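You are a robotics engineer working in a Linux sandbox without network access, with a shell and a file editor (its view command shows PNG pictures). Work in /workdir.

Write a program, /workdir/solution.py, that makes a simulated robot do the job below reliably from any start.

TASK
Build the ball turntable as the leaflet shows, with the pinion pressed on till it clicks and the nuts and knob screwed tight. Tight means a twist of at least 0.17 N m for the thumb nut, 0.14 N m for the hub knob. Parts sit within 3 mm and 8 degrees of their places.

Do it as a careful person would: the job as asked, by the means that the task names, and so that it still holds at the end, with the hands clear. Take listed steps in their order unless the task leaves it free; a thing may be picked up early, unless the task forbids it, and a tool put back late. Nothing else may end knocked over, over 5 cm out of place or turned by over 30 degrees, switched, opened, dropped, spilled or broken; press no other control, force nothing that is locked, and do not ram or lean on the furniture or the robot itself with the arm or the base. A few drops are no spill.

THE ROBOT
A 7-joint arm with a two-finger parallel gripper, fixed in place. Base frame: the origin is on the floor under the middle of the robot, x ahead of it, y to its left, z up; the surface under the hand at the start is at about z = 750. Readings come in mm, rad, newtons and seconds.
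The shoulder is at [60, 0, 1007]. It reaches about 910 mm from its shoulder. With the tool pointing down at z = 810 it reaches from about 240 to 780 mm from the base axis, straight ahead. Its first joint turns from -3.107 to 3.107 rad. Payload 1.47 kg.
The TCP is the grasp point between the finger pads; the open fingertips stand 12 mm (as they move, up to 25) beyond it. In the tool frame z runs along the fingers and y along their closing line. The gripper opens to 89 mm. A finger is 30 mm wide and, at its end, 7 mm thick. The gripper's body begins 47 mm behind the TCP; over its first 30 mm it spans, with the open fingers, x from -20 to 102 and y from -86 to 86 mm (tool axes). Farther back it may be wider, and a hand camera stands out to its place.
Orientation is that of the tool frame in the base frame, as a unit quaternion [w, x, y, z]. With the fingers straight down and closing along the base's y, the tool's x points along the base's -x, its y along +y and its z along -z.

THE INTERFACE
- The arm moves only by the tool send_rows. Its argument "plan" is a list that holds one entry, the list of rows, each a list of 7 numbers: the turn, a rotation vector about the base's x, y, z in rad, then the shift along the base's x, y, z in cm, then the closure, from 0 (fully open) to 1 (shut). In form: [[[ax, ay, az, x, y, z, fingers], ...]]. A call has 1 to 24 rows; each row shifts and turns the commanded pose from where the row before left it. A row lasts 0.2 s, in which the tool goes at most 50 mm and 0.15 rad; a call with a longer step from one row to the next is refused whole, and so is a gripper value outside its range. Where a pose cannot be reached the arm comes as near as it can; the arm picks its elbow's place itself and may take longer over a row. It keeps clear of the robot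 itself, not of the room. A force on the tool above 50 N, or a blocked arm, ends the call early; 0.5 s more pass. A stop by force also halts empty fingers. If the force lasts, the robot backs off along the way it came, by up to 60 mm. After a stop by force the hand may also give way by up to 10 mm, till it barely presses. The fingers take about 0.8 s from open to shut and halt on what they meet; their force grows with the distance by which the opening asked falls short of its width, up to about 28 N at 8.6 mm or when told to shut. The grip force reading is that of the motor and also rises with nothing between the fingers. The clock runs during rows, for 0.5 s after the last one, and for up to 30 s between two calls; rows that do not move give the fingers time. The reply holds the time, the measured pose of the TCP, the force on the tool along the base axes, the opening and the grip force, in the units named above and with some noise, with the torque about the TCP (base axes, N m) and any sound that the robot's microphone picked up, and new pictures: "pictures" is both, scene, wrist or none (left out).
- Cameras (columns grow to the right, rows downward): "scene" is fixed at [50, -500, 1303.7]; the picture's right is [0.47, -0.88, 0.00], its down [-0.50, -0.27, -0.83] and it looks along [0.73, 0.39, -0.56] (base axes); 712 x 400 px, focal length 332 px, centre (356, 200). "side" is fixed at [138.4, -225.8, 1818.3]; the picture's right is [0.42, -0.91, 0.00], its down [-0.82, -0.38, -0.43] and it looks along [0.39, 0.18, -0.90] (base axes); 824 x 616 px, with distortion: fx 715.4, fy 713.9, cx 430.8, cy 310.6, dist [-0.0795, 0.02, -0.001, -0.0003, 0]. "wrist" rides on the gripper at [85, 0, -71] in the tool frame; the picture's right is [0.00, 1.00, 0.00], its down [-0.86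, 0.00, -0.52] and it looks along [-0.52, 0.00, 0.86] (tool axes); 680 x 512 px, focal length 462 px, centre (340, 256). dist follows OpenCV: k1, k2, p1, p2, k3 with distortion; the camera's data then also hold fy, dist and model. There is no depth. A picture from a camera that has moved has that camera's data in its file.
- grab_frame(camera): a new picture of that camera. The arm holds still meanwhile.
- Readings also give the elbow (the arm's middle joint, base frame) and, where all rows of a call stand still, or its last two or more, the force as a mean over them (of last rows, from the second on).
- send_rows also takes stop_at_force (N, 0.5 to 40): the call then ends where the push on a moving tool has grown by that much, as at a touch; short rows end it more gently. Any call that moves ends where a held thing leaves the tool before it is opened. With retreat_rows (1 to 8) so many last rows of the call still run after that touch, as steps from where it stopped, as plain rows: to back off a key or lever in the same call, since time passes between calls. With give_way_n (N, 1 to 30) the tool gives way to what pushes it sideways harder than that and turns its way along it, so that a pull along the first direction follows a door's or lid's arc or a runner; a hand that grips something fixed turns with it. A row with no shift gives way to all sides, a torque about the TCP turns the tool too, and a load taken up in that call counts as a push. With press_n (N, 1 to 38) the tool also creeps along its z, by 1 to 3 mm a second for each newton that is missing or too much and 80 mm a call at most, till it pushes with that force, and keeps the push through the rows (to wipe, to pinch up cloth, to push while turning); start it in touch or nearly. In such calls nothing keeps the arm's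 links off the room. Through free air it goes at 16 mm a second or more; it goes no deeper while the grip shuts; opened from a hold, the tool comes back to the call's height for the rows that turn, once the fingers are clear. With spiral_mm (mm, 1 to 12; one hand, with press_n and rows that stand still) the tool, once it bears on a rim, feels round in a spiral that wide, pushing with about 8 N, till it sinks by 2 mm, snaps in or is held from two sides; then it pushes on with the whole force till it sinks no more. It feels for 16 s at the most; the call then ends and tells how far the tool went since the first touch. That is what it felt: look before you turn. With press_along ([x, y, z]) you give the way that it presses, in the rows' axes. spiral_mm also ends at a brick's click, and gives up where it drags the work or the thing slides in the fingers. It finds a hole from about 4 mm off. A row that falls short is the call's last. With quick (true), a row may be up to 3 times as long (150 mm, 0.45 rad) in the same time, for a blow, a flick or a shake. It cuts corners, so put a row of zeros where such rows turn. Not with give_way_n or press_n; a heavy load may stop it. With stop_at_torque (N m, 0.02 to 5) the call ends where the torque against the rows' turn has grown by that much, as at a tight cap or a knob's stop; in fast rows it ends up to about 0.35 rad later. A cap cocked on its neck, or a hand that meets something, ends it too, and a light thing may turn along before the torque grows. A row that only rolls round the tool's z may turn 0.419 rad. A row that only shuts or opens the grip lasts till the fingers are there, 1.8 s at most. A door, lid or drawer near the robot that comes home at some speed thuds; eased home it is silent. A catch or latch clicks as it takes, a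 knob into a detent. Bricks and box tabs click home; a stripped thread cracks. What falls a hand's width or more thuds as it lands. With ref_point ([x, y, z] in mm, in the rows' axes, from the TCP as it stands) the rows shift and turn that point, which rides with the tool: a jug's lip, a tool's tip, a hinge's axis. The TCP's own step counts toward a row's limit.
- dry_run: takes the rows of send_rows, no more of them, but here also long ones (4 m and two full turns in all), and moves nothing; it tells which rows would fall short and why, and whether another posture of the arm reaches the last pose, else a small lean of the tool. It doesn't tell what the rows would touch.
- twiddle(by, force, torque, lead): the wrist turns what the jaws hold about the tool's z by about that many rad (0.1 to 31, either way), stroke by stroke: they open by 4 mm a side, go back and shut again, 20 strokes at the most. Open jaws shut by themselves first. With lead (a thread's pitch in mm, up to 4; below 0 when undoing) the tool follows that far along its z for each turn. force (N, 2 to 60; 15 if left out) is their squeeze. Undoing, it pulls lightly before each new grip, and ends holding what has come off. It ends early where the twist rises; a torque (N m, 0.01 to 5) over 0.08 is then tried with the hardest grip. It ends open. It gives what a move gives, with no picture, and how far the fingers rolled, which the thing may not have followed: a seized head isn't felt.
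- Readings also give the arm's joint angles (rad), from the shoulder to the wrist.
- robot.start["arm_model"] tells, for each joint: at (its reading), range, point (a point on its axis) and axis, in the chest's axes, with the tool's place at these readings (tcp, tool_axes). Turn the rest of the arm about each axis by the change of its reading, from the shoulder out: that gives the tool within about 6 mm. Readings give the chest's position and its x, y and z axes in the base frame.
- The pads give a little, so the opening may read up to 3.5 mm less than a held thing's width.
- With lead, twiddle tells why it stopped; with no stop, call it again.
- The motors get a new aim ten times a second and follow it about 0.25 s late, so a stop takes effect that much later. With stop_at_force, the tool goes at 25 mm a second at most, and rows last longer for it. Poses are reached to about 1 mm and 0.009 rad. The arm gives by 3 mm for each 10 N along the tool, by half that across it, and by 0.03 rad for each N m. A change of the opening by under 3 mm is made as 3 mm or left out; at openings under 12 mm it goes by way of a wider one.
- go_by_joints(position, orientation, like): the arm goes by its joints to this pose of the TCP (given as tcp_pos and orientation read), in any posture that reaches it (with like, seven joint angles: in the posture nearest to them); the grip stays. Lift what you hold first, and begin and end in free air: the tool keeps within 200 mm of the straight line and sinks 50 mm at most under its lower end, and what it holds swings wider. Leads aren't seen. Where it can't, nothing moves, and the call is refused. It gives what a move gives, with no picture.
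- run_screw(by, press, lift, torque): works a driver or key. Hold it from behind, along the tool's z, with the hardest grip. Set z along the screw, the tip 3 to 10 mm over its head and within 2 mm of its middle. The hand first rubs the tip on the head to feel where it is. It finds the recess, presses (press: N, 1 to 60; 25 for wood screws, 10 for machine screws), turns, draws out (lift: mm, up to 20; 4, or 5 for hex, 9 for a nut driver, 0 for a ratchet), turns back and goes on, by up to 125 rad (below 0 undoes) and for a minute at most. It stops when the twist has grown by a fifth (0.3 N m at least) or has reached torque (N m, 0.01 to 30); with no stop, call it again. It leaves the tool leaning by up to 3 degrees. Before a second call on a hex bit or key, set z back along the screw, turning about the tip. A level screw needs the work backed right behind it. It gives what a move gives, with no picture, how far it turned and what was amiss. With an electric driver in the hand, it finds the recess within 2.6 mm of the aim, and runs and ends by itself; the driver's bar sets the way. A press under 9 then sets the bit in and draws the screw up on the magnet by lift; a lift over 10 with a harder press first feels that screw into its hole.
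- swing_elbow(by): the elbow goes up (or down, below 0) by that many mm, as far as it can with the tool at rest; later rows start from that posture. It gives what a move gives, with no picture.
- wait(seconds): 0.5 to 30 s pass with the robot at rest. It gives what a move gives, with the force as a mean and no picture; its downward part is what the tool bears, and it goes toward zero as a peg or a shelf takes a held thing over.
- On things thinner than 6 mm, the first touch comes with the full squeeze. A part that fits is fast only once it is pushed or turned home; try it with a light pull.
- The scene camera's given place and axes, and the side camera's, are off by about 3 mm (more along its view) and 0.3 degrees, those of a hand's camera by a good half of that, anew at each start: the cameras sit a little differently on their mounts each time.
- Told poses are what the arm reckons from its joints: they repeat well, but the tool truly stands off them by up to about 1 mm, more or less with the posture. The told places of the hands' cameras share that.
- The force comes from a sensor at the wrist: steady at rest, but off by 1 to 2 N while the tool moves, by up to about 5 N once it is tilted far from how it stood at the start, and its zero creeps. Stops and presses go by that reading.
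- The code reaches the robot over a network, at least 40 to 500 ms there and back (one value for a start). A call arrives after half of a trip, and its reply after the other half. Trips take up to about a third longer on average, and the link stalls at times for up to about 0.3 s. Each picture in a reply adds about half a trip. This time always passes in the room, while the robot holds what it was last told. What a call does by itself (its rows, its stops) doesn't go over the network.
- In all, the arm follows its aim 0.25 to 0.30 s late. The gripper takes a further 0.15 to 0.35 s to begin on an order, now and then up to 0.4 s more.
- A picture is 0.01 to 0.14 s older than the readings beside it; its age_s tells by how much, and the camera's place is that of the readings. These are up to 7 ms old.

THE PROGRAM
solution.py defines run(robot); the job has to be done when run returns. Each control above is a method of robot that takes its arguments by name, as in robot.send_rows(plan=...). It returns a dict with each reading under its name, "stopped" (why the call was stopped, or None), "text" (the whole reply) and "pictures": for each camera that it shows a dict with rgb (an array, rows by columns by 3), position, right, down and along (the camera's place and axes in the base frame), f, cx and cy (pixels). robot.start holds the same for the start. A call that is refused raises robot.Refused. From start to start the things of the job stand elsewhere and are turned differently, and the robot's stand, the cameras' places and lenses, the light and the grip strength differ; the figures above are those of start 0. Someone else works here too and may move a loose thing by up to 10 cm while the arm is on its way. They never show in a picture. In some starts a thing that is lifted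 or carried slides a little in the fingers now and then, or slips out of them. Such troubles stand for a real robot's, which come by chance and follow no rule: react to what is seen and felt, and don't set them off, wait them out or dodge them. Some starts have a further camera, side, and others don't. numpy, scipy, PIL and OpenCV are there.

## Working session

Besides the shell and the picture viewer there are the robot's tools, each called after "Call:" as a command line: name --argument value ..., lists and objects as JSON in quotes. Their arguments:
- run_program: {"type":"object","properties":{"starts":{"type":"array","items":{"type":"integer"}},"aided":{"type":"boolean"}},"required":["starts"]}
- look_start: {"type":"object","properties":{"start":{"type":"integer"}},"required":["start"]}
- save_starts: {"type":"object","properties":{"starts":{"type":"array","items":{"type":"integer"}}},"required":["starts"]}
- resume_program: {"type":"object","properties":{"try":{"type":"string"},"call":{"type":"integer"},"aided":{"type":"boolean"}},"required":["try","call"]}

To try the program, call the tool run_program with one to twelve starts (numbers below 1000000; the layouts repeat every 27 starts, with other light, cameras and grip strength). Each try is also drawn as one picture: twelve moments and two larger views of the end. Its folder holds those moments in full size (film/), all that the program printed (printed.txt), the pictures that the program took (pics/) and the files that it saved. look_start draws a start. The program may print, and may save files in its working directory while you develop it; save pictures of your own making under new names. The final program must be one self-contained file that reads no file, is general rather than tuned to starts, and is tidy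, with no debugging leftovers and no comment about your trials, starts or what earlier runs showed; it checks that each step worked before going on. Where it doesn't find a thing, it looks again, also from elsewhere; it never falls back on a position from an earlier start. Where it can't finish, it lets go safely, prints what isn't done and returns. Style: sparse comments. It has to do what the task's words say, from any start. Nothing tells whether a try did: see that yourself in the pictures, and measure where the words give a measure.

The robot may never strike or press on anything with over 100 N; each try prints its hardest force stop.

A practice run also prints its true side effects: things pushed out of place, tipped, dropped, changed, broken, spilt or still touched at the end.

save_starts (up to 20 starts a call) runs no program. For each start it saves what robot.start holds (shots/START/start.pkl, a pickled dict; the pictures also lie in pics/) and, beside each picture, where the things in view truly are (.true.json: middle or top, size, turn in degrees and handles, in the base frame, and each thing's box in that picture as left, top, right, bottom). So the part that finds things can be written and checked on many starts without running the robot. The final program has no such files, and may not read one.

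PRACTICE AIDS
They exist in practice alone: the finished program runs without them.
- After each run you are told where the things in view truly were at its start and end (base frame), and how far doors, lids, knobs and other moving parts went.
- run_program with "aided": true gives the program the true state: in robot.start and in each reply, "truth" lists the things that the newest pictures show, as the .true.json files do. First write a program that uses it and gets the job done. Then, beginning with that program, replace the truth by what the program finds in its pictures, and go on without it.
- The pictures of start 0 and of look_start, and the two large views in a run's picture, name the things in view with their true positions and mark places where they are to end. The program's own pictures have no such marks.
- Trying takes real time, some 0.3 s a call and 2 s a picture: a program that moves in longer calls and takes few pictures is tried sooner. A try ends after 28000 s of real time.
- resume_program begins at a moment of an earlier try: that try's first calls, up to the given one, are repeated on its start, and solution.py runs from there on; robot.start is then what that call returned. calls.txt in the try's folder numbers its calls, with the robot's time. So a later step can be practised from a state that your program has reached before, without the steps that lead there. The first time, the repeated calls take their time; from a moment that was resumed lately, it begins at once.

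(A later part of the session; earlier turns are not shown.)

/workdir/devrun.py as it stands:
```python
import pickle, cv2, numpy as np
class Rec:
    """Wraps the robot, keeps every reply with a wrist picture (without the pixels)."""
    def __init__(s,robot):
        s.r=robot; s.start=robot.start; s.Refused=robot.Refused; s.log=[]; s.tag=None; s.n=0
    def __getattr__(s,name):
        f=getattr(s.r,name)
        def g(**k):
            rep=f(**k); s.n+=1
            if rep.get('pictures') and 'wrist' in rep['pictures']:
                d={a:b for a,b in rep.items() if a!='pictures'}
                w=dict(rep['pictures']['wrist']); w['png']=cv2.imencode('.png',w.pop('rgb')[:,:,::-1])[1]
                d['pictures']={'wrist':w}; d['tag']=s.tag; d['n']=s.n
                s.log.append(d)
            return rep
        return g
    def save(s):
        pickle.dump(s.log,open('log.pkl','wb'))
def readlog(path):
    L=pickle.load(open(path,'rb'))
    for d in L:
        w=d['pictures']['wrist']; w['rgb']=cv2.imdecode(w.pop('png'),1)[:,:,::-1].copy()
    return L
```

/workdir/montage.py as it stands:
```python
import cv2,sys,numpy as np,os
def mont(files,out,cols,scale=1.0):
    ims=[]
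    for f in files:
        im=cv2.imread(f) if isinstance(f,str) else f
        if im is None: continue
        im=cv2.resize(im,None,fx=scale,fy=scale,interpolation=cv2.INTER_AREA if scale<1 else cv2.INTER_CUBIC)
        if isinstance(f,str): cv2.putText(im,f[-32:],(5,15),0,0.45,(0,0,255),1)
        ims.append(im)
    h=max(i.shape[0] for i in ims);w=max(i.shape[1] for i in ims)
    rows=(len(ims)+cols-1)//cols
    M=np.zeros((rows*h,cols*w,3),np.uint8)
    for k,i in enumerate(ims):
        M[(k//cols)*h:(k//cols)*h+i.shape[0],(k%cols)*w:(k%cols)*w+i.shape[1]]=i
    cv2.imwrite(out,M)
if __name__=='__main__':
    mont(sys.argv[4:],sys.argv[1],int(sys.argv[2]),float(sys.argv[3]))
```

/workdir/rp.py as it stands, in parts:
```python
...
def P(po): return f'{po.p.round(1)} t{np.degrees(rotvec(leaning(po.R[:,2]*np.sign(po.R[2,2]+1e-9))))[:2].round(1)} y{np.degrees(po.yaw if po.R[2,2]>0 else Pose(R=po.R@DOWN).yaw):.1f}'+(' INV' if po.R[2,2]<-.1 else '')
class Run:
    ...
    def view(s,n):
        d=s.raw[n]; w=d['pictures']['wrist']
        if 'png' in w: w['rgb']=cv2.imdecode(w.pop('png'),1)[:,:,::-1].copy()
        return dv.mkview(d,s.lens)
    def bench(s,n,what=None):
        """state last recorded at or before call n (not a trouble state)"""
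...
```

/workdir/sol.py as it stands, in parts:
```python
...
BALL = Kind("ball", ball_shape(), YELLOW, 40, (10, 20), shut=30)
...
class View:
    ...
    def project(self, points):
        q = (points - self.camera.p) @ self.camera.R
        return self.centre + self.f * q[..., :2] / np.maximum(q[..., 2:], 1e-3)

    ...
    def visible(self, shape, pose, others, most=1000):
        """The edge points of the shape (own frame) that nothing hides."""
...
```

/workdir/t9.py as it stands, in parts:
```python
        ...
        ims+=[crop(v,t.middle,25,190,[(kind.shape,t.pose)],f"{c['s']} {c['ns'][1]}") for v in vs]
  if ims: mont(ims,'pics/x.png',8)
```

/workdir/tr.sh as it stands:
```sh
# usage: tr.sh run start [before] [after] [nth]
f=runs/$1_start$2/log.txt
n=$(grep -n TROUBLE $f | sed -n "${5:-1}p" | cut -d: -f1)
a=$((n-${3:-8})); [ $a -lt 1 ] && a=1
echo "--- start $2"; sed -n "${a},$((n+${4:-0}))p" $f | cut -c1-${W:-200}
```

Call:
run_program --starts '[130,128,152,179,136,137,138,139,140,141,142,143]'

```text
start 130: the program ran to its end; ended at 2221 s after 600 calls; force stops 0; side effects: tt ball2 on the floor; picture: runs/030_start130/film.png
truly, at the start (base frame, mm): pancake stepper middle [497.0, 323.0, 774.0], turned 177.0 degrees; double gear middle [631.0, 278.0, 765.0], turned -58.0 degrees; ball bearing middle [568.0, 215.0, 767.0], turned -90.0 degrees; big gear middle [658.0, 158.0, 774.0], turned -90.0 degrees; spacer tube middle [685.0, 280.0, 779.0], turned -90.0 degrees; spacer tube middle [685.0, 234.0, 779.0], turned -90.0 degrees; bridge plate middle [538.0, 155.0, 767.0], turned 0.0 degrees; round platter middle [640.0, -212.0, 766.0], turned -90.0 degrees; ball stand middle [700.0, -383.0, 769.0], turned 157.0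 degrees; practice ball middle [487.0, -118.0, 776.0], turned 172.0 degrees; ball stand middle [627.0, -332.0, 771.0], turned -90.0 degrees; practice ball middle [465.0, -230.0, 776.0], turned -11.0 degrees; ball stand middle [528.0, -220.0, 771.0], turned -177.0 degrees; practice ball middle [510.0, -334.0, 776.0], turned -17.0 degrees; thumb nut middle [682.0, 30.0, 762.0], turned -90.0 degrees; thumb nut middle [682.0, -25.0, 762.0], turned -90.0 degrees
truly, at the end (base frame, mm): pancake stepper middle [580.0, 24.0, 786.0], turned -90.0 degrees; double gear middle [580.0, -14.0, 804.0], turned -127.0 degrees; ball bearing middle [580.0, -60.0, 799.0], turned -120.0 degrees; big gear middle [580.0, -60.0, 821.0], turned -120.0 degrees; spacer tube middle [622.0, -14.0, 791.0], turned -23.0 degrees; spacer tube middle [538.0, -14.0, 791.0], turned -156.0 degrees; bridge plate middle [581.0, -14.0, 816.0], turned 0.0 degrees; round platter middle [580.0, -60.0, 850.0], turned 31.0 degrees; ball stand middle [558.0, -100.0, 861.0], turned -80.0 degrees; practice ball middle [627.0, -59.0, 894.0], turned 8.0 degrees; ball stand middle [557.0, -21.0, 861.0], turned -29.0 degrees; practice ball middle [557.0, -21.0, 894.0], turned 20.0 degrees; ball stand middle [627.0, -59.0, 861.0], turned -161.0 degrees; practice ball middle [-1383.0, 1040.0, 20.0], turned -39.0 degrees; thumb nut middle [622.0, -14.0, 825.0], turned 163.0 degrees; thumb nut middle [538.0, -13.0, 825.0], turned 118.0 degrees
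thumb nut: it slipped out of the fingers
ball: it doesn't sit right
ball: it is nowhere to be seen
ball: it isn't where it was seen
ball: it is nowhere to be seen
ball: it is nowhere to be seen
ball: it isn't where it was seen
ball: it is nowhere to be seen
ball: it is nowhere to be seen
ball: it isn't where it was seen
ball: it is nowhere to be seen
ball: it is nowhere to be seen
ball: it isn't where it was seen
ball: it is nowhere to be seen
Stopped at ball: it is nowhere to be seen. Not done: ball.

start 128: the program ran to its end; ended at 1370 s after 397 calls; force stops 0; side effects: none; picture: runs/030_start128/film.png
truly, at the start (base frame, mm): pancake stepper middle [562.0, 303.0, 771.0], turned 0.0 degrees; double gear middle [667.0, 242.0, 765.0], turned -114.0 degrees; ball bearing middle [618.0, 165.0, 767.0], turned -90.0 degrees; big gear middle [708.0, 108.0, 774.0], turned -90.0 degrees; spacer tube middle [735.0, 230.0, 779.0], turned -90.0 degrees; spacer tube middle [735.0, 184.0, 779.0], turned -90.0 degrees; bridge plate middle [588.0, 105.0, 767.0], turned 0.0 degrees; round platter middle [661.0, -275.0, 766.0], turned 83.0 degrees; ball stand middle [769.0, -380.0, 771.0], turned 99.0 degrees; practice ball middle [518.0, -198.0, 776.0], turned 34.0 degrees; ball stand middle [677.0, -382.0, 771.0], turned -90.0 degrees; practice ball middle [409.0, -326.0, 770.0], turned 179.0 degrees; ball stand middle [609.0, -382.0, 771.0], turned -90.0 degrees; practice ball middle [538.0, -326.0, 776.0], turned 52.0 degrees; thumb nut middle [729.0, -2.0, 762.0], turned -21.0 degrees; thumb nut middle [732.0, -75.0, 762.0], turned -90.0 degrees
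truly, at the end (base frame, mm): pancake stepper middle [630.0, -25.0, 786.0], turned -90.0 degrees; double gear middle [630.0, -64.0, 804.0], turned -142.0 degrees; ball bearing middle [630.0, -110.0, 799.0], turned -120.0 degrees; big gear middle [630.0, -110.0, 821.0], turned -120.0 degrees; spacer tube middle [672.0, -63.0, 791.0], turned -68.0 degrees; spacer tube middle [588.0, -63.0, 791.0], turned -158.0 degrees; bridge plate middle [630.0, -63.0, 816.0], turned 0.0 degrees; round platter middle [630.0, -110.0, 850.0], turned 151.0 degrees; ball stand middle [608.0, -150.0, 861.0], turned -171.0 degrees; practice ball middle [608.0, -70.0, 894.0], turned -116.0 degrees; ball stand middle [608.0, -70.0, 861.0], turned -120.0 degrees; practice ball middle [608.0, -150.0, 894.0], turned -152.0 degrees; ball stand middle [677.0, -109.0, 861.0], turned 31.0 degrees; practice ball middle [677.0, -109.0, 894.0], turned 51.0 degrees; thumb nut middle [588.0, -64.0, 825.0], turned -144.0 degrees; thumb nut middle [672.0, -64.0, 825.0], turned -66.0 degrees
double gear: it isn't where it was seen
The turntable is built.

start 152: the program ran to its end; ended at 2187 s after 581 calls; force stops 0; side effects: tt ball0 on the floor; picture: runs/030_start152/film.png
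truly, at the start (base frame, mm): pancake stepper middle [414.0, 244.0, 768.0], turned 17.0 degrees; double gear middle [652.0, 375.0, 765.0], turned -90.0 degrees; ball bearing middle [618.0, 315.0, 767.0], turned -90.0 degrees; big gear middle [708.0, 258.0, 774.0], turned -90.0 degrees; spacer tube middle [743.0, 370.0, 779.0], turned 28.0 degrees; spacer tube middle [553.0, 113.0, 779.0], turned 0.0 degrees; bridge plate middle [588.0, 255.0, 767.0], turned 0.0 degrees; round platter middle [709.0, -111.0, 766.0], turned -163.0 degrees; ball stand middle [755.0, -247.0, 771.0], turned 176.0 degrees; practice ball middle [508.0, -81.0, 776.0], turned -65.0 degrees; ball stand middle [670.0, -254.0, 771.0], turned -94.0 degrees; practice ball middle [467.0, -223.0, 770.0], turned 178.0 degrees; ball stand middle [577.0, -91.0, 771.0], turned 146.0 degrees; practice ball middle [598.0, -141.0, 776.0], turned 122.0 degrees; thumb nut middle [732.0, 130.0, 762.0], turned -90.0 degrees; thumb nut middle [732.0, 75.0, 762.0], turned -90.0 degrees
truly, at the end (base frame, mm): pancake stepper middle [630.0, 125.0, 786.0], turned -90.0 degrees; double gear middle [630.0, 86.0, 804.0], turned -131.0 degrees; ball bearing middle [630.0, 40.0, 799.0], turned -105.0 degrees; big gear middle [630.0, 40.0, 821.0], turned -120.0 degrees; spacer tube middle [672.0, 87.0, 791.0], turned 157.0 degrees; spacer tube middle [588.0, 87.0, 791.0], turned 0.0 degrees; bridge plate middle [630.0, 86.0, 816.0], turned 0.0 degrees; round platter middle [630.0, 40.0, 850.0], turned -91.0 degrees; ball stand middle [607.0, 81.0, 861.0], turned -115.0 degrees; practice ball middle [820.0, -554.0, 20.0], turned 162.0 degrees; ball stand middle [607.0, 1.0, 861.0], turned -95.0 degrees; practice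 ball middle [607.0, 81.0, 894.0], turned -123.0 degrees; ball stand middle [677.0, 40.0, 861.0], turned -123.0 degrees; practice ball middle [677.0, 40.0, 894.0], turned 119.0 degrees; thumb nut middle [672.0, 87.0, 825.0], turned -35.0 degrees; thumb nut middle [588.0, 87.0, 825.0], turned -50.0 degrees
ball stand: it slipped out of the fingers
ball: it isn't where it was seen
ball: it is nowhere to be seen
ball: it is nowhere to be seen
ball: it is nowhere to be seen
ball: it is nowhere to be seen
ball: it is nowhere to be seen
ball: it is nowhere to be seen
ball: it is nowhere to be seen
ball: it is nowhere to be seen
ball: it is nowhere to be seen
ball: it is nowhere to be seen
ball: it is nowhere to be seen
Stopped at ball: it is nowhere to be seen. Not done: ball.

start 179: the program ran to its end; ended at 1926 s after 600 calls; force stops 0; side effects: tt ball0 on the floor; picture: runs/030_start179/film.png
truly, at the start (base frame, mm): pancake stepper middle [414.0, 244.0, 768.0], turned 17.0 degrees; double gear middle [652.0, 375.0, 765.0], turned -90.0 degrees; ball bearing middle [618.0, 315.0, 767.0], turned -90.0 degrees; big gear middle [708.0, 258.0, 774.0], turned -90.0 degrees; spacer tube middle [743.0, 370.0, 779.0], turned 28.0 degrees; spacer tube middle [553.0, 113.0, 779.0], turned 0.0 degrees; bridge plate middle [588.0, 255.0, 767.0], turned 0.0 degrees; round platter middle [709.0, -111.0, 766.0], turned -163.0 degrees; ball stand middle [755.0, -247.0, 771.0], turned 176.0 degrees; practice ball middle [508.0, -81.0, 776.0], turned -65.0 degrees; ball stand middle [670.0, -254.0, 771.0], turned -94.0 degrees; practice ball middle [467.0, -223.0, 770.0], turned 178.0 degrees; ball stand middle [577.0, -91.0, 771.0], turned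 146.0 degrees; practice ball middle [598.0, -141.0, 776.0], turned 122.0 degrees; thumb nut middle [732.0, 130.0, 762.0], turned -90.0 degrees; thumb nut middle [732.0, 75.0, 762.0], turned -90.0 degrees
truly, at the end (base frame, mm): pancake stepper middle [630.0, 125.0, 786.0], turned -90.0 degrees; double gear middle [630.0, 86.0, 804.0], turned -120.0 degrees; ball bearing middle [630.0, 40.0, 799.0], turned -91.0 degrees; big gear middle [630.0, 40.0, 821.0], turned -121.0 degrees; spacer tube middle [671.0, 86.0, 791.0], turned -5.0 degrees; spacer tube middle [588.0, 86.0, 791.0], turned -2.0 degrees; bridge plate middle [630.0, 86.0, 816.0], turned 0.0 degrees; round platter middle [629.0, 40.0, 850.0], turned 30.0 degrees; ball stand middle [606.0, 80.0, 861.0], turned -61.0 degrees; practice ball middle [93.0, -240.0, 20.0], turned 29.0 degrees; ball stand middle [607.0, 1.0, 861.0], turned -94.0 degrees; practice ball middle [606.0, 80.0, 894.0], turned -152.0 degrees; ball stand middle [676.0, 40.0, 861.0], turned -123.0 degrees; practice ball middle [676.0, 40.0, 894.0], turned 138.0 degrees; thumb nut middle [671.0, 86.0, 825.0], turned -38.0 degrees; thumb nut middle [587.0, 87.0, 825.0], turned -78.0 degrees
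ball: it isn't where it was seen
ball: it is nowhere to be seen
ball: it is nowhere to be seen
ball: it is nowhere to be seen
ball: it is nowhere to be seen
ball: it is nowhere to be seen
ball: it is nowhere to be seen
ball: it is nowhere to be seen
ball: it is nowhere to be seen
ball: it is nowhere to be seen
ball: it is nowhere to be seen
ball: it is nowhere to be seen
ball: it is nowhere to be seen
Stopped at ball: it is nowhere to be seen. Not done: ball.

start 136: the program ran to its end; ended at 1474 s after 409 calls; force stops 0; side effects: none; picture: runs/030_start136/film.png
truly, at the start (base frame, mm): pancake stepper middle [443.0, 189.0, 772.0], turned 13.0 degrees; double gear middle [639.0, 204.0, 765.0], turned -89.0 degrees; ball bearing middle [568.0, 115.0, 767.0], turned -90.0 degrees; big gear middle [658.0, 58.0, 774.0], turned -90.0 degrees; spacer tube middle [685.0, 180.0, 779.0], turned -90.0 degrees; spacer tube middle [685.0, 134.0, 779.0], turned -90.0 degrees; bridge plate middle [538.0, 55.0, 767.0], turned 0.0 degrees; round platter middle [640.0, -312.0, 766.0], turned -90.0 degrees; ball stand middle [704.0, -468.0, 771.0], turned 73.0 degrees; practice ball middle [470.0, -293.0, 776.0], turned 56.0 degrees; ball stand middle [627.0, -432.0, 771.0], turned -90.0 degrees; practice ball middle [415.0, -423.0, 770.0], turned -165.0 degrees; ball stand middle [559.0, -432.0, 771.0], turned -90.0 degrees; practice ball middle [487.0, -438.0, 776.0], turned -15.0 degrees; thumb nut middle [682.0, -70.0, 762.0], turned -90.0 degrees; thumb nut middle [682.0, -125.0, 762.0], turned -90.0 degrees
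truly, at the end (base frame, mm): pancake stepper middle [580.0, -75.0, 786.0], turned -90.0 degrees; double gear middle [580.0, -114.0, 804.0], turned -15.0 degrees; ball bearing middle [580.0, -160.0, 799.0], turned -78.0 degrees; big gear middle [580.0, -160.0, 821.0], turned -120.0 degrees; spacer tube middle [622.0, -114.0, 791.0], turned -20.0 degrees; spacer tube middle [538.0, -113.0, 791.0], turned -163.0 degrees; bridge plate middle [579.0, -113.0, 816.0], turned 0.0 degrees; round platter middle [580.0, -160.0, 850.0], turned 30.0 degrees; ball stand middle [557.0, -199.0, 861.0], turned -180.0 degrees; practice ball middle [626.0, -160.0, 894.0], turned 99.0 degrees; ball stand middle [626.0, -160.0, 861.0], turned -59.0 degrees; practice ball middle [557.0, -199.0, 894.0], turned -135.0 degrees; ball stand middle [557.0, -119.0, 861.0], turned -31.0 degrees; practice ball middle [557.0, -119.0, 894.0], turned 45.0 degrees; thumb nut middle [538.0, -113.0, 825.0], turned 173.0 degrees; thumb nut middle [622.0, -114.0, 825.0], turned 98.0 degrees
bearing: it slipped out of the fingers
The turntable is built.

start 137: the program ran to its end; ended at 1362 s after 408 calls; force stops 0; side effects: none; picture: runs/030_start137/film.png
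truly, at the start (base frame, mm): pancake stepper middle [484.0, 338.0, 773.0], turned -148.0 degrees; double gear middle [602.0, 275.0, 765.0], turned -90.0 degrees; ball bearing middle [568.0, 215.0, 767.0], turned -90.0 degrees; big gear middle [658.0, 138.0, 774.0], turned -22.0 degrees; spacer tube middle [685.0, 280.0, 779.0], turned -90.0 degrees; spacer tube middle [677.0, 244.0, 779.0], turned -141.0 degrees; bridge plate middle [538.0, 155.0, 767.0], turned 0.0 degrees; round platter middle [675.0, -226.0, 766.0], turned -93.0 degrees; ball stand middle [737.0, -378.0, 768.0], turned 17.0 degrees; practice ball middle [492.0, -170.0, 777.0], turned -90.0 degrees; ball stand middle [627.0, -332.0, 771.0], turned -90.0 degrees; practice ball middle [377.0, -366.0, 770.0], turned -92.0 degrees; ball stand middle [559.0, -332.0, 771.0], turned -90.0 degrees; practice ball middle [345.0, -275.0, 770.0], turned -104.0 degrees; thumb nut middle [682.0, 30.0, 762.0], turned -90.0 degrees; thumb nut middle [682.0, -25.0, 762.0], turned -90.0 degrees
truly, at the end (base frame, mm): pancake stepper middle [581.0, 25.0, 786.0], turned -90.0 degrees; double gear middle [580.0, -13.0, 804.0], turned -135.0 degrees; ball bearing middle [580.0, -60.0, 799.0], turned -104.0 degrees; big gear middle [580.0, -60.0, 821.0], turned -44.0 degrees; spacer tube middle [622.0, -14.0, 791.0], turned -25.0 degrees; spacer tube middle [538.0, -13.0, 791.0], turned 91.0 degrees; bridge plate middle [580.0, -13.0, 816.0], turned 0.0 degrees; round platter middle [580.0, -60.0, 850.0], turned 31.0 degrees; ball stand middle [557.0, -100.0, 861.0], turned 121.0 degrees; practice ball middle [627.0, -59.0, 894.0], turned 92.0 degrees; ball stand middle [627.0, -59.0, 861.0], turned 31.0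 degrees; practice ball middle [557.0, -100.0, 894.0], turned -46.0 degrees; ball stand middle [556.0, -19.0, 861.0], turned -31.0 degrees; practice ball middle [556.0, -19.0, 894.0], turned -33.0 degrees; thumb nut middle [538.0, -13.0, 825.0], turned 160.0 degrees; thumb nut middle [622.0, -14.0, 825.0], turned -71.0 degrees
spacer tube: it slipped out of the fingers
knob: it isn't where it was seen
The turntable is built.

start 138: the program ran to its end; ended at 1345 s after 399 calls; force stops 0; side effects: none; picture: runs/030_start138/film.png
truly, at the start (base frame, mm): pancake stepper middle [466.0, 514.0, 774.0], turned -167.0 degrees; double gear middle [612.0, 507.0, 765.0], turned -139.0 degrees; ball bearing middle [568.0, 415.0, 767.0], turned -90.0 degrees; big gear middle [658.0, 358.0, 774.0], turned -90.0 degrees; spacer tube middle [518.0, 294.0, 779.0], turned 76.0 degrees; spacer tube middle [487.0, 313.0, 779.0], turned -131.0 degrees; bridge plate middle [538.0, 355.0, 767.0], turned 0.0 degrees; round platter middle [640.0, -12.0, 766.0], turned -90.0 degrees; ball stand middle [741.0, -117.0, 768.0], turned 25.0 degrees; practice ball middle [492.0, 30.0, 777.0], turned -90.0 degrees; ball stand middle [530.0, -69.0, 771.0], turned -91.0 degrees; practice ball middle [361.0, -53.0, 770.0], turned 36.0 degrees; ball stand middle [559.0, -132.0, 771.0], turned -90.0 degrees; practice ball middle [395.0, -158.0, 770.0], turned 133.0 degrees; thumb nut middle [689.0, 252.0, 762.0], turned -10.0 degrees; thumb nut middle [682.0, 175.0, 762.0], turned -90.0 degrees
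truly, at the end (base frame, mm): pancake stepper middle [580.0, 225.0, 786.0], turned -90.0 degrees; double gear middle [580.0, 187.0, 804.0], turned -117.0 degrees; ball bearing middle [580.0, 140.0, 799.0], turned -120.0 degrees; big gear middle [580.0, 140.0, 821.0], turned -120.0 degrees; spacer tube middle [538.0, 187.0, 791.0], turned -67.0 degrees; spacer tube middle [622.0, 187.0, 791.0], turned -42.0 degrees; bridge plate middle [580.0, 186.0, 816.0], turned 0.0 degrees; round platter middle [580.0, 140.0, 850.0], turned 31.0 degrees; ball stand middle [558.0, 101.0, 861.0], turned -119.0 degrees; practice ball middle [626.0, 142.0, 894.0], turned 75.0 degrees; ball stand middle [626.0, 142.0, 861.0], turned -115.0 degrees; practice ball middle [558.0, 101.0, 894.0], turned 38.0 degrees; ball stand middle [556.0, 180.0, 861.0], turned -44.0 degrees; practice ball middle [556.0, 180.0, 894.0], turned -167.0 degrees; thumb nut middle [622.0, 187.0, 825.0], turned -136.0 degrees; thumb nut middle [538.0, 187.0, 825.0], turned 100.0 degrees
ball stand: it isn't where it was seen
The turntable is built.

start 139: the program ran to its end; ended at 1339 s after 383 calls; force stops 0; side effects: none; picture: runs/030_start139/film.png
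truly, at the start (base frame, mm): pancake stepper middle [500.0, 332.0, 773.0], turned 67.0 degrees; double gear middle [596.0, 402.0, 765.0], turned 149.0 degrees; ball bearing middle [618.0, 315.0, 767.0], turned -90.0 degrees; big gear middle [718.0, 233.0, 774.0], turned -75.0 degrees; spacer tube middle [735.0, 380.0, 779.0], turned -90.0 degrees; spacer tube middle [735.0, 334.0, 779.0], turned -90.0 degrees; bridge plate middle [588.0, 255.0, 767.0], turned 0.0 degrees; round platter middle [674.0, -108.0, 766.0], turned -104.0 degrees; ball stand middle [745.0, -232.0, 771.0], turned -90.0 degrees; practice ball middle [516.0, -32.0, 776.0], turned 42.0 degrees; ball stand middle [677.0, -232.0, 771.0], turned -90.0 degrees; practice ball middle [447.0, -120.0, 770.0], turned -73.0 degrees; ball stand middle [609.0, -232.0, 771.0], turned -90.0 degrees; practice ball middle [539.0, -261.0, 776.0], turned -105.0 degrees; thumb nut middle [732.0, 130.0, 762.0], turned -90.0 degrees; thumb nut middle [732.0, 75.0, 762.0], turned -90.0 degrees
truly, at the end (base frame, mm): pancake stepper middle [629.0, 125.0, 786.0], turned -90.0 degrees; double gear middle [629.0, 86.0, 804.0], turned -124.0 degrees; ball bearing middle [629.0, 40.0, 799.0], turned -120.0 degrees; big gear middle [629.0, 40.0, 821.0], turned -97.0 degrees; spacer tube middle [587.0, 86.0, 791.0], turned 162.0 degrees; spacer tube middle [671.0, 86.0, 791.0], turned 58.0 degrees; bridge plate middle [629.0, 86.0, 816.0], turned 0.0 degrees; round platter middle [629.0, 40.0, 850.0], turned 30.0 degrees; ball stand middle [606.0, 0.0, 861.0], turned -60.0 degrees; practice ball middle [676.0, 40.0, 894.0], turned -139.0 degrees; ball stand middle [676.0, 40.0, 861.0], turned -46.0 degrees;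 practice ball middle [606.0, 0.0, 894.0], turned -73.0 degrees; ball stand middle [606.0, 80.0, 861.0], turned -16.0 degrees; practice ball middle [606.0, 80.0, 894.0], turned -74.0 degrees; thumb nut middle [671.0, 86.0, 825.0], turned -32.0 degrees; thumb nut middle [587.0, 86.0, 825.0], turned 101.0 degrees
The turntable is built.

start 140: the program ran to its end; ended at 1622 s after 411 calls; force stops 0; side effects: none; picture: runs/030_start140/film.png
truly, at the start (base frame, mm): pancake stepper middle [516.0, 356.0, 768.0], turned 150.0 degrees; double gear middle [612.0, 305.0, 765.0], turned 7.0 degrees; ball bearing middle [568.0, 215.0, 767.0], turned -90.0 degrees; big gear middle [667.0, 142.0, 774.0], turned 61.0 degrees; spacer tube middle [685.0, 280.0, 779.0], turned -90.0 degrees; spacer tube middle [685.0, 234.0, 779.0], turned -90.0 degrees; bridge plate middle [538.0, 155.0, 767.0], turned 0.0 degrees; round platter middle [640.0, -212.0, 766.0], turned -90.0 degrees; ball stand middle [695.0, -332.0, 771.0], turned -90.0 degrees; practice ball middle [463.0, 27.0, 776.0], turned -152.0 degrees; ball stand middle [627.0, -332.0, 771.0], turned -90.0 degrees; practice ball middle [397.0, -294.0, 770.0], turned 139.0 degrees; ball stand middle [570.0, -347.0, 771.0], turned -31.0 degrees; practice ball middle [470.0, -386.0, 770.0], turned -138.0 degrees; thumb nut middle [688.0, 20.0, 762.0], turned 44.0 degrees; thumb nut middle [682.0, -25.0, 762.0], turned -90.0 degrees
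truly, at the end (base frame, mm): pancake stepper middle [581.0, 25.0, 786.0], turned -90.0 degrees; double gear middle [580.0, -13.0, 804.0], turned -30.0 degrees; ball bearing middle [580.0, -60.0, 799.0], turned -90.0 degrees; big gear middle [580.0, -60.0, 821.0], turned 60.0 degrees; spacer tube middle [622.0, -14.0, 791.0], turned -95.0 degrees; spacer tube middle [538.0, -13.0, 791.0], turned -83.0 degrees; bridge plate middle [581.0, -13.0, 816.0], turned 0.0 degrees; round platter middle [580.0, -60.0, 850.0], turned -89.0 degrees; ball stand middle [558.0, -100.0, 861.0], turned -15.0 degrees; practice ball middle [627.0, -59.0, 894.0], turned 133.0 degrees; ball stand middle [627.0, -59.0, 861.0], turned -45.0 degrees; practice ball middle [558.0, -100.0, 894.0], turned 170.0 degrees; ball stand middle [556.0, -20.0, 861.0], turned 14.0 degrees; practice ball middle [556.0, -20.0, 894.0], turned -137.0 degrees; thumb nut middle [538.0, -13.0, 825.0], turned 129.0 degrees; thumb nut middle [622.0, -13.0, 825.0], turned -68.0 degrees
motor: it slipped out of the fingers
pinion: it isn't where it was seen
The turntable is built.

start 141: the program ran to its end; ended at 1256 s after 392 calls; force stops 0; side effects: none; picture: runs/030_start141/film.png
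truly, at the start (base frame, mm): pancake stepper middle [415.0, 95.0, 768.0], turned 29.0 degrees; double gear middle [620.0, 262.0, 765.0], turned -63.0 degrees; ball bearing middle [568.0, 165.0, 767.0], turned -90.0 degrees; big gear middle [658.0, 108.0, 774.0], turned -90.0 degrees; spacer tube middle [685.0, 230.0, 779.0], turned -90.0 degrees; spacer tube middle [685.0, 184.0, 779.0], turned -90.0 degrees; bridge plate middle [538.0, 105.0, 767.0], turned 0.0 degrees; round platter middle [640.0, -262.0, 766.0], turned -90.0 degrees; ball stand middle [695.0, -382.0, 771.0], turned -90.0 degrees; practice ball middle [481.0, -131.0, 776.0], turned -96.0 degrees; ball stand middle [627.0, -382.0, 771.0], turned -90.0 degrees; practice ball middle [397.0, -383.0, 770.0], turned 92.0 degrees; ball stand middle [559.0, -382.0, 771.0], turned -90.0 degrees; practice ball middle [359.0, -266.0, 770.0], turned 2.0 degrees; thumb nut middle [682.0, -20.0, 762.0], turned -90.0 degrees; thumb nut middle [682.0, -75.0, 762.0], turned -90.0 degrees
truly, at the end (base frame, mm): pancake stepper middle [581.0, -25.0, 786.0], turned -90.0 degrees; double gear middle [580.0, -63.0, 804.0], turned 62.0 degrees; ball bearing middle [580.0, -109.0, 799.0], turned -120.0 degrees; big gear middle [580.0, -109.0, 821.0], turned -120.0 degrees; spacer tube middle [538.0, -63.0, 791.0], turned -157.0 degrees; spacer tube middle [622.0, -63.0, 791.0], turned -21.0 degrees; bridge plate middle [580.0, -63.0, 816.0], turned 0.0 degrees; round platter middle [580.0, -110.0, 850.0], turned 30.0 degrees; ball stand middle [558.0, -149.0, 861.0], turned 1.0 degrees; practice ball middle [627.0, -109.0, 894.0], turned 113.0 degrees; ball stand middle [627.0, -109.0, 861.0], turned -44.0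 degrees; practice ball middle [558.0, -149.0, 894.0], turned 122.0 degrees; ball stand middle [556.0, -70.0, 861.0], turned -30.0 degrees; practice ball middle [556.0, -70.0, 894.0], turned 47.0 degrees; thumb nut middle [622.0, -63.0, 825.0], turned -34.0 degrees; thumb nut middle [538.0, -63.0, 825.0], turned 118.0 degrees
The turntable is built.

start 142: the program ran to its end; ended at 1429 s after 370 calls; force stops 0; side effects: none; picture: runs/030_start142/film.png
truly, at the start (base frame, mm): pancake stepper middle [385.0, 160.0, 768.0], turned 30.0 degrees; double gear middle [629.0, 241.0, 765.0], turned 32.0 degrees; ball bearing middle [568.0, 215.0, 767.0], turned -90.0 degrees; big gear middle [658.0, 158.0, 774.0], turned -90.0 degrees; spacer tube middle [502.0, 113.0, 779.0], turned -62.0 degrees; spacer tube middle [461.0, 42.0, 779.0], turned 121.0 degrees; bridge plate middle [538.0, 155.0, 767.0], turned 0.0 degrees; round platter middle [640.0, -212.0, 766.0], turned -90.0 degrees; ball stand middle [700.0, -326.0, 771.0], turned 110.0 degrees; practice ball middle [473.0, -73.0, 776.0], turned -60.0 degrees; ball stand middle [627.0, -332.0, 771.0], turned -90.0 degrees; practice ball middle [393.0, -336.0, 770.0], turned -111.0 degrees; ball stand middle [564.0, -324.0, 771.0], turned -173.0 degrees; practice ball middle [494.0, -210.0, 776.0], turned 125.0 degrees; thumb nut middle [682.0, 30.0, 762.0], turned -90.0 degrees; thumb nut middle [682.0, -25.0, 762.0], turned -90.0 degrees
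truly, at the end (base frame, mm): pancake stepper middle [580.0, 25.0, 786.0], turned -90.0 degrees; double gear middle [580.0, -13.0, 804.0], turned 157.0 degrees; ball bearing middle [580.0, -60.0, 799.0], turned -135.0 degrees; big gear middle [580.0, -60.0, 821.0], turned -120.0 degrees; spacer tube middle [538.0, -13.0, 791.0], turned -156.0 degrees; spacer tube middle [622.0, -13.0, 791.0], turned -177.0 degrees; bridge plate middle [581.0, -14.0, 816.0], turned 0.0 degrees; round platter middle [580.0, -60.0, 850.0], turned 30.0 degrees; ball stand middle [626.0, -60.0, 861.0], turned 155.0 degrees; practice ball middle [557.0, -20.0, 894.0], turned -165.0 degrees; ball stand middle [558.0, -99.0, 861.0], turned -90.0 degrees; practice ball middle [558.0, -99.0, 894.0], turned -82.0 degrees; ball stand middle [557.0, -20.0, 861.0], turned -99.0 degrees; practice ball middle [626.0, -60.0, 894.0], turned 155.0 degrees; thumb nut middle [622.0, -13.0, 825.0], turned -36.0 degrees; thumb nut middle [538.0, -13.0, 825.0], turned 117.0 degrees
The turntable is built.

start 143: the program ran to its end; ended at 1224 s after 399 calls; force stops 0; side effects: none; picture: runs/030_start143/film.png
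truly, at the start (base frame, mm): pancake stepper middle [445.0, 525.0, 773.0], turned 121.0 degrees; double gear middle [586.0, 475.0, 765.0], turned -163.0 degrees; ball bearing middle [568.0, 415.0, 767.0], turned -90.0 degrees; big gear middle [658.0, 358.0, 774.0], turned -90.0 degrees; spacer tube middle [435.0, 240.0, 756.0], turned 86.0 degrees; spacer tube middle [685.0, 434.0, 779.0], turned -90.0 degrees; bridge plate middle [538.0, 355.0, 767.0], turned 0.0 degrees; round platter middle [666.0, -16.0, 766.0], turned -92.0 degrees; ball stand middle [735.0, -140.0, 768.0], turned 163.0 degrees; practice ball middle [507.0, 6.0, 776.0], turned 115.0 degrees; ball stand middle [627.0, -132.0, 771.0], turned -90.0 degrees; practice ball middle [317.0, -118.0, 770.0], turned 110.0 degrees; ball stand middle [559.0, -132.0, 771.0], turned -90.0 degrees; practice ball middle [499.0, -79.0, 776.0], turned -178.0 degrees; thumb nut middle [682.0, 230.0, 762.0], turned -90.0 degrees; thumb nut middle [682.0, 175.0, 762.0], turned -90.0 degrees
truly, at the end (base frame, mm): pancake stepper middle [580.0, 225.0, 786.0], turned -90.0 degrees; double gear middle [580.0, 187.0, 804.0], turned -99.0 degrees; ball bearing middle [580.0, 140.0, 799.0], turned -105.0 degrees; big gear middle [580.0, 140.0, 821.0], turned -121.0 degrees; spacer tube middle [622.0, 187.0, 791.0], turned 46.0 degrees; spacer tube middle [538.0, 187.0, 791.0], turned -115.0 degrees; bridge plate middle [581.0, 186.0, 816.0], turned 0.0 degrees; round platter middle [580.0, 140.0, 850.0], turned 30.0 degrees; ball stand middle [558.0, 101.0, 861.0], turned 45.0 degrees; practice ball middle [557.0, 181.0, 894.0], turned -155.0 degrees; ball stand middle [627.0, 141.0, 861.0], turned -45.0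 degrees; practice ball middle [558.0, 101.0, 894.0], turned 110.0 degrees; ball stand middle [557.0, 181.0, 861.0], turned -59.0 degrees; practice ball middle [627.0, 141.0, 894.0], turned 151.0 degrees; thumb nut middle [538.0, 187.0, 825.0], turned -20.0 degrees; thumb nut middle [622.0, 187.0, 825.0], turned 100.0 degrees
The turntable is built.
```

```bash
cd /workdir; W=190 sh tr.sh 030 130 32 3 2; for s in 152 179; do grep -E "^DONE|^LIST" runs/030_start$s/log.txt | cut -c1-60 | head -20 | tr '\n' ';'; echo; grep -n "heard" runs/030_start$s/log.txt | cut -c1-220; done; grep -n heard runs/028_start125/log.txt | cut -c1-220
```

```text
--- start 130
    meas ball [ 510.4 -332.7  756.5] t[ 0. -0.] y0.0 tilt 0.00 m 0.77
    plan [ 510.4 -332.7  790.8] t[ 0. -0.] y-150.0 INV 58 
  #361  8  pic t=1359 [ 512.6 -334.7  829.7] F [ 0.2 -0.7  0.9] gap 58.0  
    meas ball [ 510.5 -332.8  756.4] t[0. 0.] y0.1 tilt 0.00 m 0.78
    plan [ 510.5 -332.8  790.7] t[0. 0.] y-149.9 INV 58 
  #362  1   t=1362 [ 512.7 -334.7  829.8] F [ 0.3 -0.7  1. ] gap 58.0  
  #363  4 stop_at=6  t=1364 [ 513.2 -334.9  789.7] F [ 0.5 -0.8  1. ] gap 58.0  
  #364  2   t=1367 [ 513.1 -334.9  789.9] F [ 0.4 -0.8  0.9] gap 34.5  
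  #365  2 stop_at=15  t=1368 [ 512.9 -334.8  800.7] F [ 0.2 -0.6  1.3] gap 34.5  
  #366  3  pic t=1370 [ 513.2 -335.5  815.4] F [ 0.3 -0.7  0.8] gap 34.5  
  #367  24  pic t=1376 [559.4 -21.3 923.1] F [ 0.5 -0.7  0.7] gap 34.5  
    follow ball stand [556.5 -19.8 846.4] t[-0.2  0. ] y1.0 sup 0.78 n 164
  #368  1   t=1377 [559.6 -21.4 916.1] F [ 0.6 -0.7  1.2] gap 34.5  
  #369  2   t=1379 [558.  -19.9 916.3] F [ 0.6 -0.9  0.9] gap 34.5  
  #370  2   t=1380 [557.8 -19.  915.9] F [ 0.5 -0.8  0.9] gap 34.5  
  #371  2   t=1381 [557.8 -19.1 916. ] F [ 0.5 -0.8  0.9] gap 34.5  
  #372  2   t=1383 [556.7 -19.  916. ] F [ 0.8 -0.9  0.9] gap 34.5  
  #373  2   t=1384 [557.5 -19.2 915.7] F [ 0.6 -1.   1.1] gap 34.5  
  #374  2   t=1385 [556.7 -18.7 916.1] F [ 0.2 -0.8  1.2] gap 34.5  
    lined up, height 8.2 drop 0 tool [556.7 -18.7 916.1] t[ 0.2 -0. ] y-104.5 INV
  #375  7 stop_at=3  t=1388 [556.8 -18.9 906.2] F [ 0.5 -1.1  1. ] gap 34.5  
  #376  2   t=1389 [556.9 -18.9 906.3] F [ 0.7 -0.8  0.9] gap 49.1  
  #377  3   t=1391 [556.6 -19.  918.1] F [ 0.5 -0.9  0.9] gap 49.1  heard=thud, thud, thud
  #378  3  pic t=1392 [556.5 -18.5 945.9] F [ 0.4 -0.8  1. ] gap 49.1  
  #379  10  pic t=1396 [534.3 -66.1 961. ] F [ 0.7 -0.5  0.8] gap 88.8  
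  #380  4   t=1398 [ 533.7  -66.  1050.2] F [ 0.4 -0.7  0.8] gap 88.8  
  #381 go_by_joints    t=1399 [ 505.6  -62.6 1057.5] F [ 0.1 -1.   0.9] gap 88.8  
  #382  9  pic t=1402 [531.  -63.2 961.2] F [ 0.6 -0.8  0.9] gap 88.8  
    at_seat ball [0.1 1.5 6.5] [556.6 -18.4 880.8] t[0. 0.] y1.0 m 0.00
  #383  19  pic t=1407 [566.  -25.1 977.3] F [ 0.2 -0.9  1. ] gap 88.8  
    at_seat ball [0.7 1.4 4. ] [557.1 -18.4 878.3] t[-0. -0.] y1.0 m 0.00
    STRAY []
TROUBLE in fit_part it doesn't sit right
  #384  15  pic t=1413 [556.1 -70.8 961.5] F [ 0.4 -0.6  0.9] gap 88.8  
  #385  24   t=1419 [562.8 -31.1 977.2] F [ 0.5 -0.5  1.2] gap 88.8  
  #386  13  pic t=1423 [565.9 -14.2 977.5] F [ 0.4 -0.7  1.2] gap 88.8  
LIST earing [618 314 767] t0 m0.84; bridge [588 254 767] t0 ;DONE base t=22 cpu=22;DONE bearing t=88 cpu=33;DONE motor t=128 cpu=36;DONE double gear t=168 cpu=39;DONE pinion t=231 cpu=44;DONE big gear t=271 cpu=49;DONE spacer tube t=326 cpu=67;DONE spacer tube t=407 cpu=102;DONE bridge t=465 cpu=108;DONE thumb nut t=663 cpu=119;DONE thumb nut t=854 cpu=128;DONE platter t=889 cpu=133;DONE knob t=1082 cpu=144;DONE ball stand t=1118 cpu=151;LIST ball [ 598 -142  776] t0 m0.78; ball [ 467 -224  769] t;DONE ball stand t=1232 cpu=188;DONE ball stand t=1266 cpu=192;DONE ball t=1307 cpu=196;DONE ball t=1347 cpu=200;
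141:  #85  12 press_n=22  t=230 [630.6 121.1 829.5] F [-8.8 -0.8 21.9] gap 0.0  heard=snap
261:  #154  6 press_n=8 spiral_=3  t=455 [606.1  87.2 838.7] F [-0.5 -6.1  8.5] gap 24.1  heard=thud, thud the tool went since the first touch=[-0.6, 1.1, -0.3]
477:  #289  24   t=1140 [ 690.5 -114.6  943.7] F [ 0.2 -0.6  0.6] gap 0.0 STOP row 13: the held thing left the tool heard=thud
LIST earing [619 315 767] t0 m0.82; ball [ 599 -141  776] t0;DONE base t=19 cpu=22;DONE bearing t=82 cpu=33;DONE motor t=116 cpu=35;DONE double gear t=151 cpu=38;DONE pinion t=197 cpu=45;DONE big gear t=242 cpu=49;DONE spacer tube t=291 cpu=66;DONE spacer tube t=354 cpu=98;DONE bridge t=384 cpu=103;DONE thumb nut t=568 cpu=114;DONE thumb nut t=747 cpu=123;DONE platter t=796 cpu=129;DONE knob t=975 cpu=141;DONE ball stand t=1006 cpu=147;DONE ball stand t=1040 cpu=152;DONE ball stand t=1070 cpu=156;DONE ball t=1105 cpu=159;LIST ball [ 468 -224  768] t0 m0.67;DONE ball t=1178 cpu=165;
143:  #87  12 press_n=22  t=196 [631.2 122.  829.8] F [-10.   -1.4  20.9] gap 0.0  heard=snap
270:  #161  4   t=380 [595.3  85.8 850. ] F [0.6 0.1 0.2] gap 33.6  heard=thud, thud
139:  #83  12 press_n=22  t=232 [630.7 121.8 830.3] F [-9.8 -2.5 23.2] gap 0.0  heard=snap
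263:  #154  2   t=449 [602.4  86.9 838.3] F [ 0.1 -0.6  0.1] gap 33.2  heard=thud, thud
```

```bash
cd /workdir && ls -d runs/*_start17 runs/*_start44; for r in 028_start125 030_start152 030_start179; do echo == $r; awk '/== bridge/{p=1} /DONE bridge/{p=0} p' runs/$r/log.txt | grep -E "#|plan" | cut -c1-150; done; ls runs/030_start179 runs/030_start179/film
```

```text
runs/007_start17
runs/029_start17
runs/029_start44
== 028_start125
  #138  10  pic t=415 [586.9 204.6 833.7] F [-0.4  0.7  1.6] gap 88.3  
    plan [561.9 255.1 789.1] t[-0.  0.] y-179.9 INV 41.8 
  #139  19  pic t=421 [559.9 255.4 805.4] F [ 0.1 -0.4 -0.2] gap 41.6  
    plan [561.7 255.4 789.5] t[ 0. -0.] y-179.9 INV 41.8 
  #140  1   t=423 [559.9 255.4 805.6] F [ 0.  -0.5 -0.2] gap 41.6  
  #141  2 stop_at=6  t=425 [559.4 255.7 789. ] F [-0.3 -0.7  0. ] gap 41.6  
  #142  2   t=427 [559.8 256.4 790.1] F [-0.4  0.2  2.7] gap 24.0  
  #143  2 stop_at=15  t=428 [559.5 256.  799.2] F [-0.1 -0.5  0. ] gap 24.0  
  #144  3  pic t=430 [559.8 255.3 814. ] F [ 0.  -0.6 -0.3] gap 24.0  
  #145  14  pic t=434 [600.6  86.5 858. ] F [ 0.2 -0.6 -0.3] gap 24.0  
  #146  1   t=436 [600.4  87.  850.8] F [-0.1 -0.7 -0.2] gap 24.0  
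  #147  2   t=437 [601.2  87.2 851.7] F [ 0.4 -0.7  0. ] gap 24.0  
  #148  2   t=439 [601.4  87.2 851. ] F [ 0.  -0.4 -0.2] gap 24.0  
  #149  2   t=440 [601.4  87.1 850.8] F [-0.1 -0.7  0. ] gap 24.0  
  #150  2   t=442 [601.5  87.2 851. ] F [-0.2 -0.5 -0.2] gap 24.0  
  #151  2   t=443 [602.4  87.2 850.6] F [ 0.2 -0.6  0. ] gap 24.0  
  #152  5 stop_at=5  t=445 [602.2  86.6 839.2] F [-0.1 -0.6  1.3] gap 24.0  
  #153  2  pic t=446 [602.   86.6 839.2] F [ 0.4 -0.4  1.4] gap 24.0  
  #154  2   t=449 [602.4  86.9 838.3] F [ 0.1 -0.6  0.1] gap 33.2  heard=thud, thud
  #155  4   t=451 [602.2  87.  850.5] F [ 0.  -0.5  0.1] gap 33.2  
  #156  3  pic t=452 [601.6  86.7 878.8] F [ 0.  -0.6 -0.1] gap 33.2  
  #157  12  pic t=456 [584.9 113.  883.1] F [-0.6 -1.9 -1.3] gap 88.3  
== 030_start152
  #140  10  pic t=410 [588.7 204.1 833.6] F [ 0.3 -0.1  0.3] gap 88.7  
    plan [561.6 254.9 788.5] t[-0.  0.] y-179.9 INV 41.8 
  #141  19  pic t=416 [563.3 254.8 804.2] F [0.5 0.1 0.6] gap 42.0  
    plan [561.5 254.9 788.8] t[0. 0.] y-179.9 INV 41.8 
  #142  1   t=418 [563.3 254.9 804.4] F [0.7 0.1 0.7] gap 42.0  
  #143  2 stop_at=6  t=420 [563.5 255.  787.6] F [ 0.3 -0.1  0.7] gap 42.0  
  #144  2   t=422 [564.  254.7 790. ] F [ 1.4 -0.5  3.6] gap 24.1  
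  #145  2 stop_at=15  t=423 [562.9 255.5 798. ] F [0.7 0.1 0.1] gap 24.1  
  #146  3  pic t=424 [562.6 255.5 813. ] F [0.5 0.2 0.2] gap 24.1  
  #147  14  pic t=428 [608.7  85.8 857.9] F [0.9 0.2 0.6] gap 24.1  
  #148  1   t=430 [607.9  86.5 850.5] F [ 0.3 -0.2  0.4] gap 24.1  
  #149  2   t=431 [607.2  86.1 850.6] F [0.2 0.3 0.2] gap 24.1  
  #150  2   t=432 [607.5  86.2 850.1] F [0.  0.  0.2] gap 24.1  
  #151  2   t=433 [606.5  86.  850.6] F [0.2 0.  0.2] gap 24.1  
  #152  5 stop_at=5  t=435 [606.7  86.2 844.1] F [ 0.2 -0.3  1.1] gap 24.1 STOP row 5: force 
  #153  2  pic t=437 [606.6  86.2 844.1] F [ 0.6 -0.2  1. ] gap 24.1  
  #154  6 press_n=8 spiral_=3  t=455 [606.1  87.2 838.7] F [-0.5 -6.1  8.5] gap 24.1  heard=thud, thud the tool went since the first touch=[-0.6, 1.1,
  #155  2  pic t=456 [606.2  87.2 838.7] F [ 0.  -5.9  8.5] gap 24.1  
  #156  2   t=459 [606.2  87.1 838.7] F [0.4 0.4 0.5] gap 32.8  
  #157  3   t=460 [604.1  94.1 845.6] F [0.3 0.1 0. ] gap 32.8  
  #158  3  pic t=462 [604.3  93.7 873.4] F [0.7 0.3 0.4] gap 32.8  
  #159  12  pic t=465 [585.8 110.9 882.8] F [0.3 0.3 0.5] gap 88.7  
== 030_start179
  #146  8  pic t=356 [543.6 279.  833.7] F [ 0.7 -0.1  0.6] gap 88.7  
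    plan [556.4 255.  789.3] t[-0.  0.] y180.0 INV 41.8 
  #147  12  pic t=360 [554.2 254.2 805.7] F [ 0.9 -0.2  0.3] gap 42.0  
    plan [556.2 254.9 789.2] t[-0.  -0.1] y180.0 INV 41.8 
  #148  1   t=362 [554.2 254.2 805.8] F [ 0.7 -0.2  0.3] gap 42.0  
  #149  2 stop_at=6  t=364 [553.5 254.2 788.7] F [ 1.  -0.2  0.6] gap 42.0  
  #150  2   t=365 [554.  254.1 789.9] F [ 0.5 -0.3  2.9] gap 24.1  
  #151  2 stop_at=15  t=366 [553.9 254.4 798.5] F [ 0.8 -0.3  0.2] gap 24.1  
  #152  3  pic t=367 [553.7 254.5 813.1] F [0.8 0.  0. ] gap 24.1  
  #153  14  pic t=371 [594.2  85.2 858. ] F [ 0.8 -0.3  0.3] gap 24.1  
  #154  1   t=372 [594.4  85.4 850.4] F [ 1.1 -0.4  0.4] gap 24.1  
  #155  2   t=373 [594.9  85.7 850.8] F [ 0.7 -0.3  0.4] gap 24.1  
  #156  2   t=374 [595.   85.5 850.4] F [ 0.7 -0.1  0.4] gap 24.1  
  #157  2   t=375 [595.5  85.8 850.3] F [ 0.8 -0.2  0.4] gap 24.1  
  #158  5 stop_at=5  t=376 [595.6  86.1 838.9] F [ 0.8 -0.2  2.4] gap 24.1  
  #159  2  pic t=377 [595.5  86.1 838.8] F [ 0.5 -0.1  3.2] gap 24.1  
  #160  2   t=379 [595.6  86.1 838.1] F [ 0.8 -0.2  0.5] gap 33.6  
  #161  4   t=380 [595.3  85.8 850. ] F [0.6 0.1 0.2] gap 33.6  heard=thud, thud
  #162  3  pic t=381 [595.4  86.5 878.2] F [ 0.9 -0.3  0.5] gap 33.6  
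  #163  12  pic t=384 [584.7 111.3 882.6] F [ 1.  -0.1  0.2] gap 88.7  
runs/030_start179:
calls.txt
film
film.png
log.pkl
log.txt
pics
printed.txt
solution.py
states.pkl

runs/030_start179/film:
00_0s.png
01_51s.png
02_110s.png
03_155s.png
04_219s.png
05_367s.png
06_593s.png
07_1027s.png
08_1202s.png
09_1409s.png
10_1737s.png
11_1926s.png
```

```bash
cd /workdir && cat > v.py <<'EOF'
from rp import *
r=Run('030',130)
ims=[]
for n in (361,366,367,378):
    v=r.view(n); b=r.bench(n+1); im=v.raw[:,:,::-1].copy()
    if n in (366,367):
        b=r.bench(367,'go'); po=v.tool@b.hold; print(n,P(b.hold))
        for u in v.project(po(v.visible(BALL.shape,po,())[0])): cv2.circle(im,(int(u[0]),int(u[1])),1,(255,0,255),-1)
    cv2.putText(im,str(n),(5,20),0,.7,(0,0,255),2); ims.append(im)
mont(ims,'pics/x.png',2)
EOF
python3 v.py; grep -E "^  #" runs/030_start130/log.txt | sed -n '322,342p' | cut -c1-150
```

```text
366 [-1.3  0.  33.5] t[0. 0.] y-150.0 INV
367 [-1.3  0.  33.5] t[0. 0.] y-150.0 INV
  #322  4 stop_at=6  t=1268 [ 696.3 -380.4  793.2] F [ 0.5 -1.1  0.7] gap 50.8  
  #323  2   t=1270 [ 696.5 -380.   793.5] F [ 0.6 -0.8  0.9] gap 32.0  
  #324  2 stop_at=15  t=1272 [ 696.5 -380.3  803.6] F [ 0.5 -0.8  0.7] gap 32.0  
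  #325  3  pic t=1273 [ 696.6 -380.5  818.7] F [ 0.5 -1.   0.6] gap 32.0  
  #326  24   t=1279 [ 563.5 -122.8  929.2] F [ 0.9 -0.6  0.5] gap 32.0  
  #327  5  pic t=1281 [ 555.7 -108.5  899.3] F [ 0.9 -0.3  0.6] gap 32.0  
  #328  1   t=1283 [ 555.9 -108.6  891.5] F [ 0.7 -0.7  0.7] gap 32.0  
  #329  2   t=1284 [ 555.2 -108.   891.2] F [ 0.7 -0.4  0.6] gap 32.0  
  #330  2   t=1285 [ 554.  -107.1  891.2] F [0.7 0.  0.5] gap 32.0  
  #331  2   t=1287 [ 553.4 -106.8  891.3] F [ 0.9 -0.6  0.6] gap 32.0  
  #332  3 stop_at=5  t=1288 [ 553.8 -106.9  884.5] F [0.6 0.1 2.8] gap 32.0  
  #333  2  pic t=1289 [ 553.7 -107.1  884.4] F [0.9 0.1 2.8] gap 32.0  
  #334  2   t=1291 [ 553.9 -107.   883.3] F [ 0.9 -0.5  0.8] gap 42.0  
  #335  3   t=1293 [ 551.2 -111.4  894.9] F [ 0.7 -0.5  0.6] gap 42.0  
  #336  3  pic t=1294 [ 546.1 -120.9  920.8] F [ 0.8 -0.5  0.7] gap 42.0  
  #337  5  pic t=1297 [ 533.9 -145.   927.9] F [ 1.  -0.7  0.5] gap 88.8  
  #338  7  pic t=1300 [ 463.6 -162.4  842.7] F [ 0.8 -0.3  0.7] gap 88.8  
  #339  24   t=1309 [ 482.5 -129.9  872.7] F [ 0.7 -0.3  0.9] gap 58.0  
  #340  11  pic t=1312 [ 488.7 -118.3  829.6] F [ 0.5 -0.5  0.9] gap 58.0  
  #341  1   t=1315 [ 488.7 -118.4  829.7] F [ 0.5 -0.5  0.9] gap 58.0  
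  #342  4 stop_at=6  t=1318 [ 488.1 -119.1  790.2] F [ 0.5 -0.7  0.9] gap 58.0  
```

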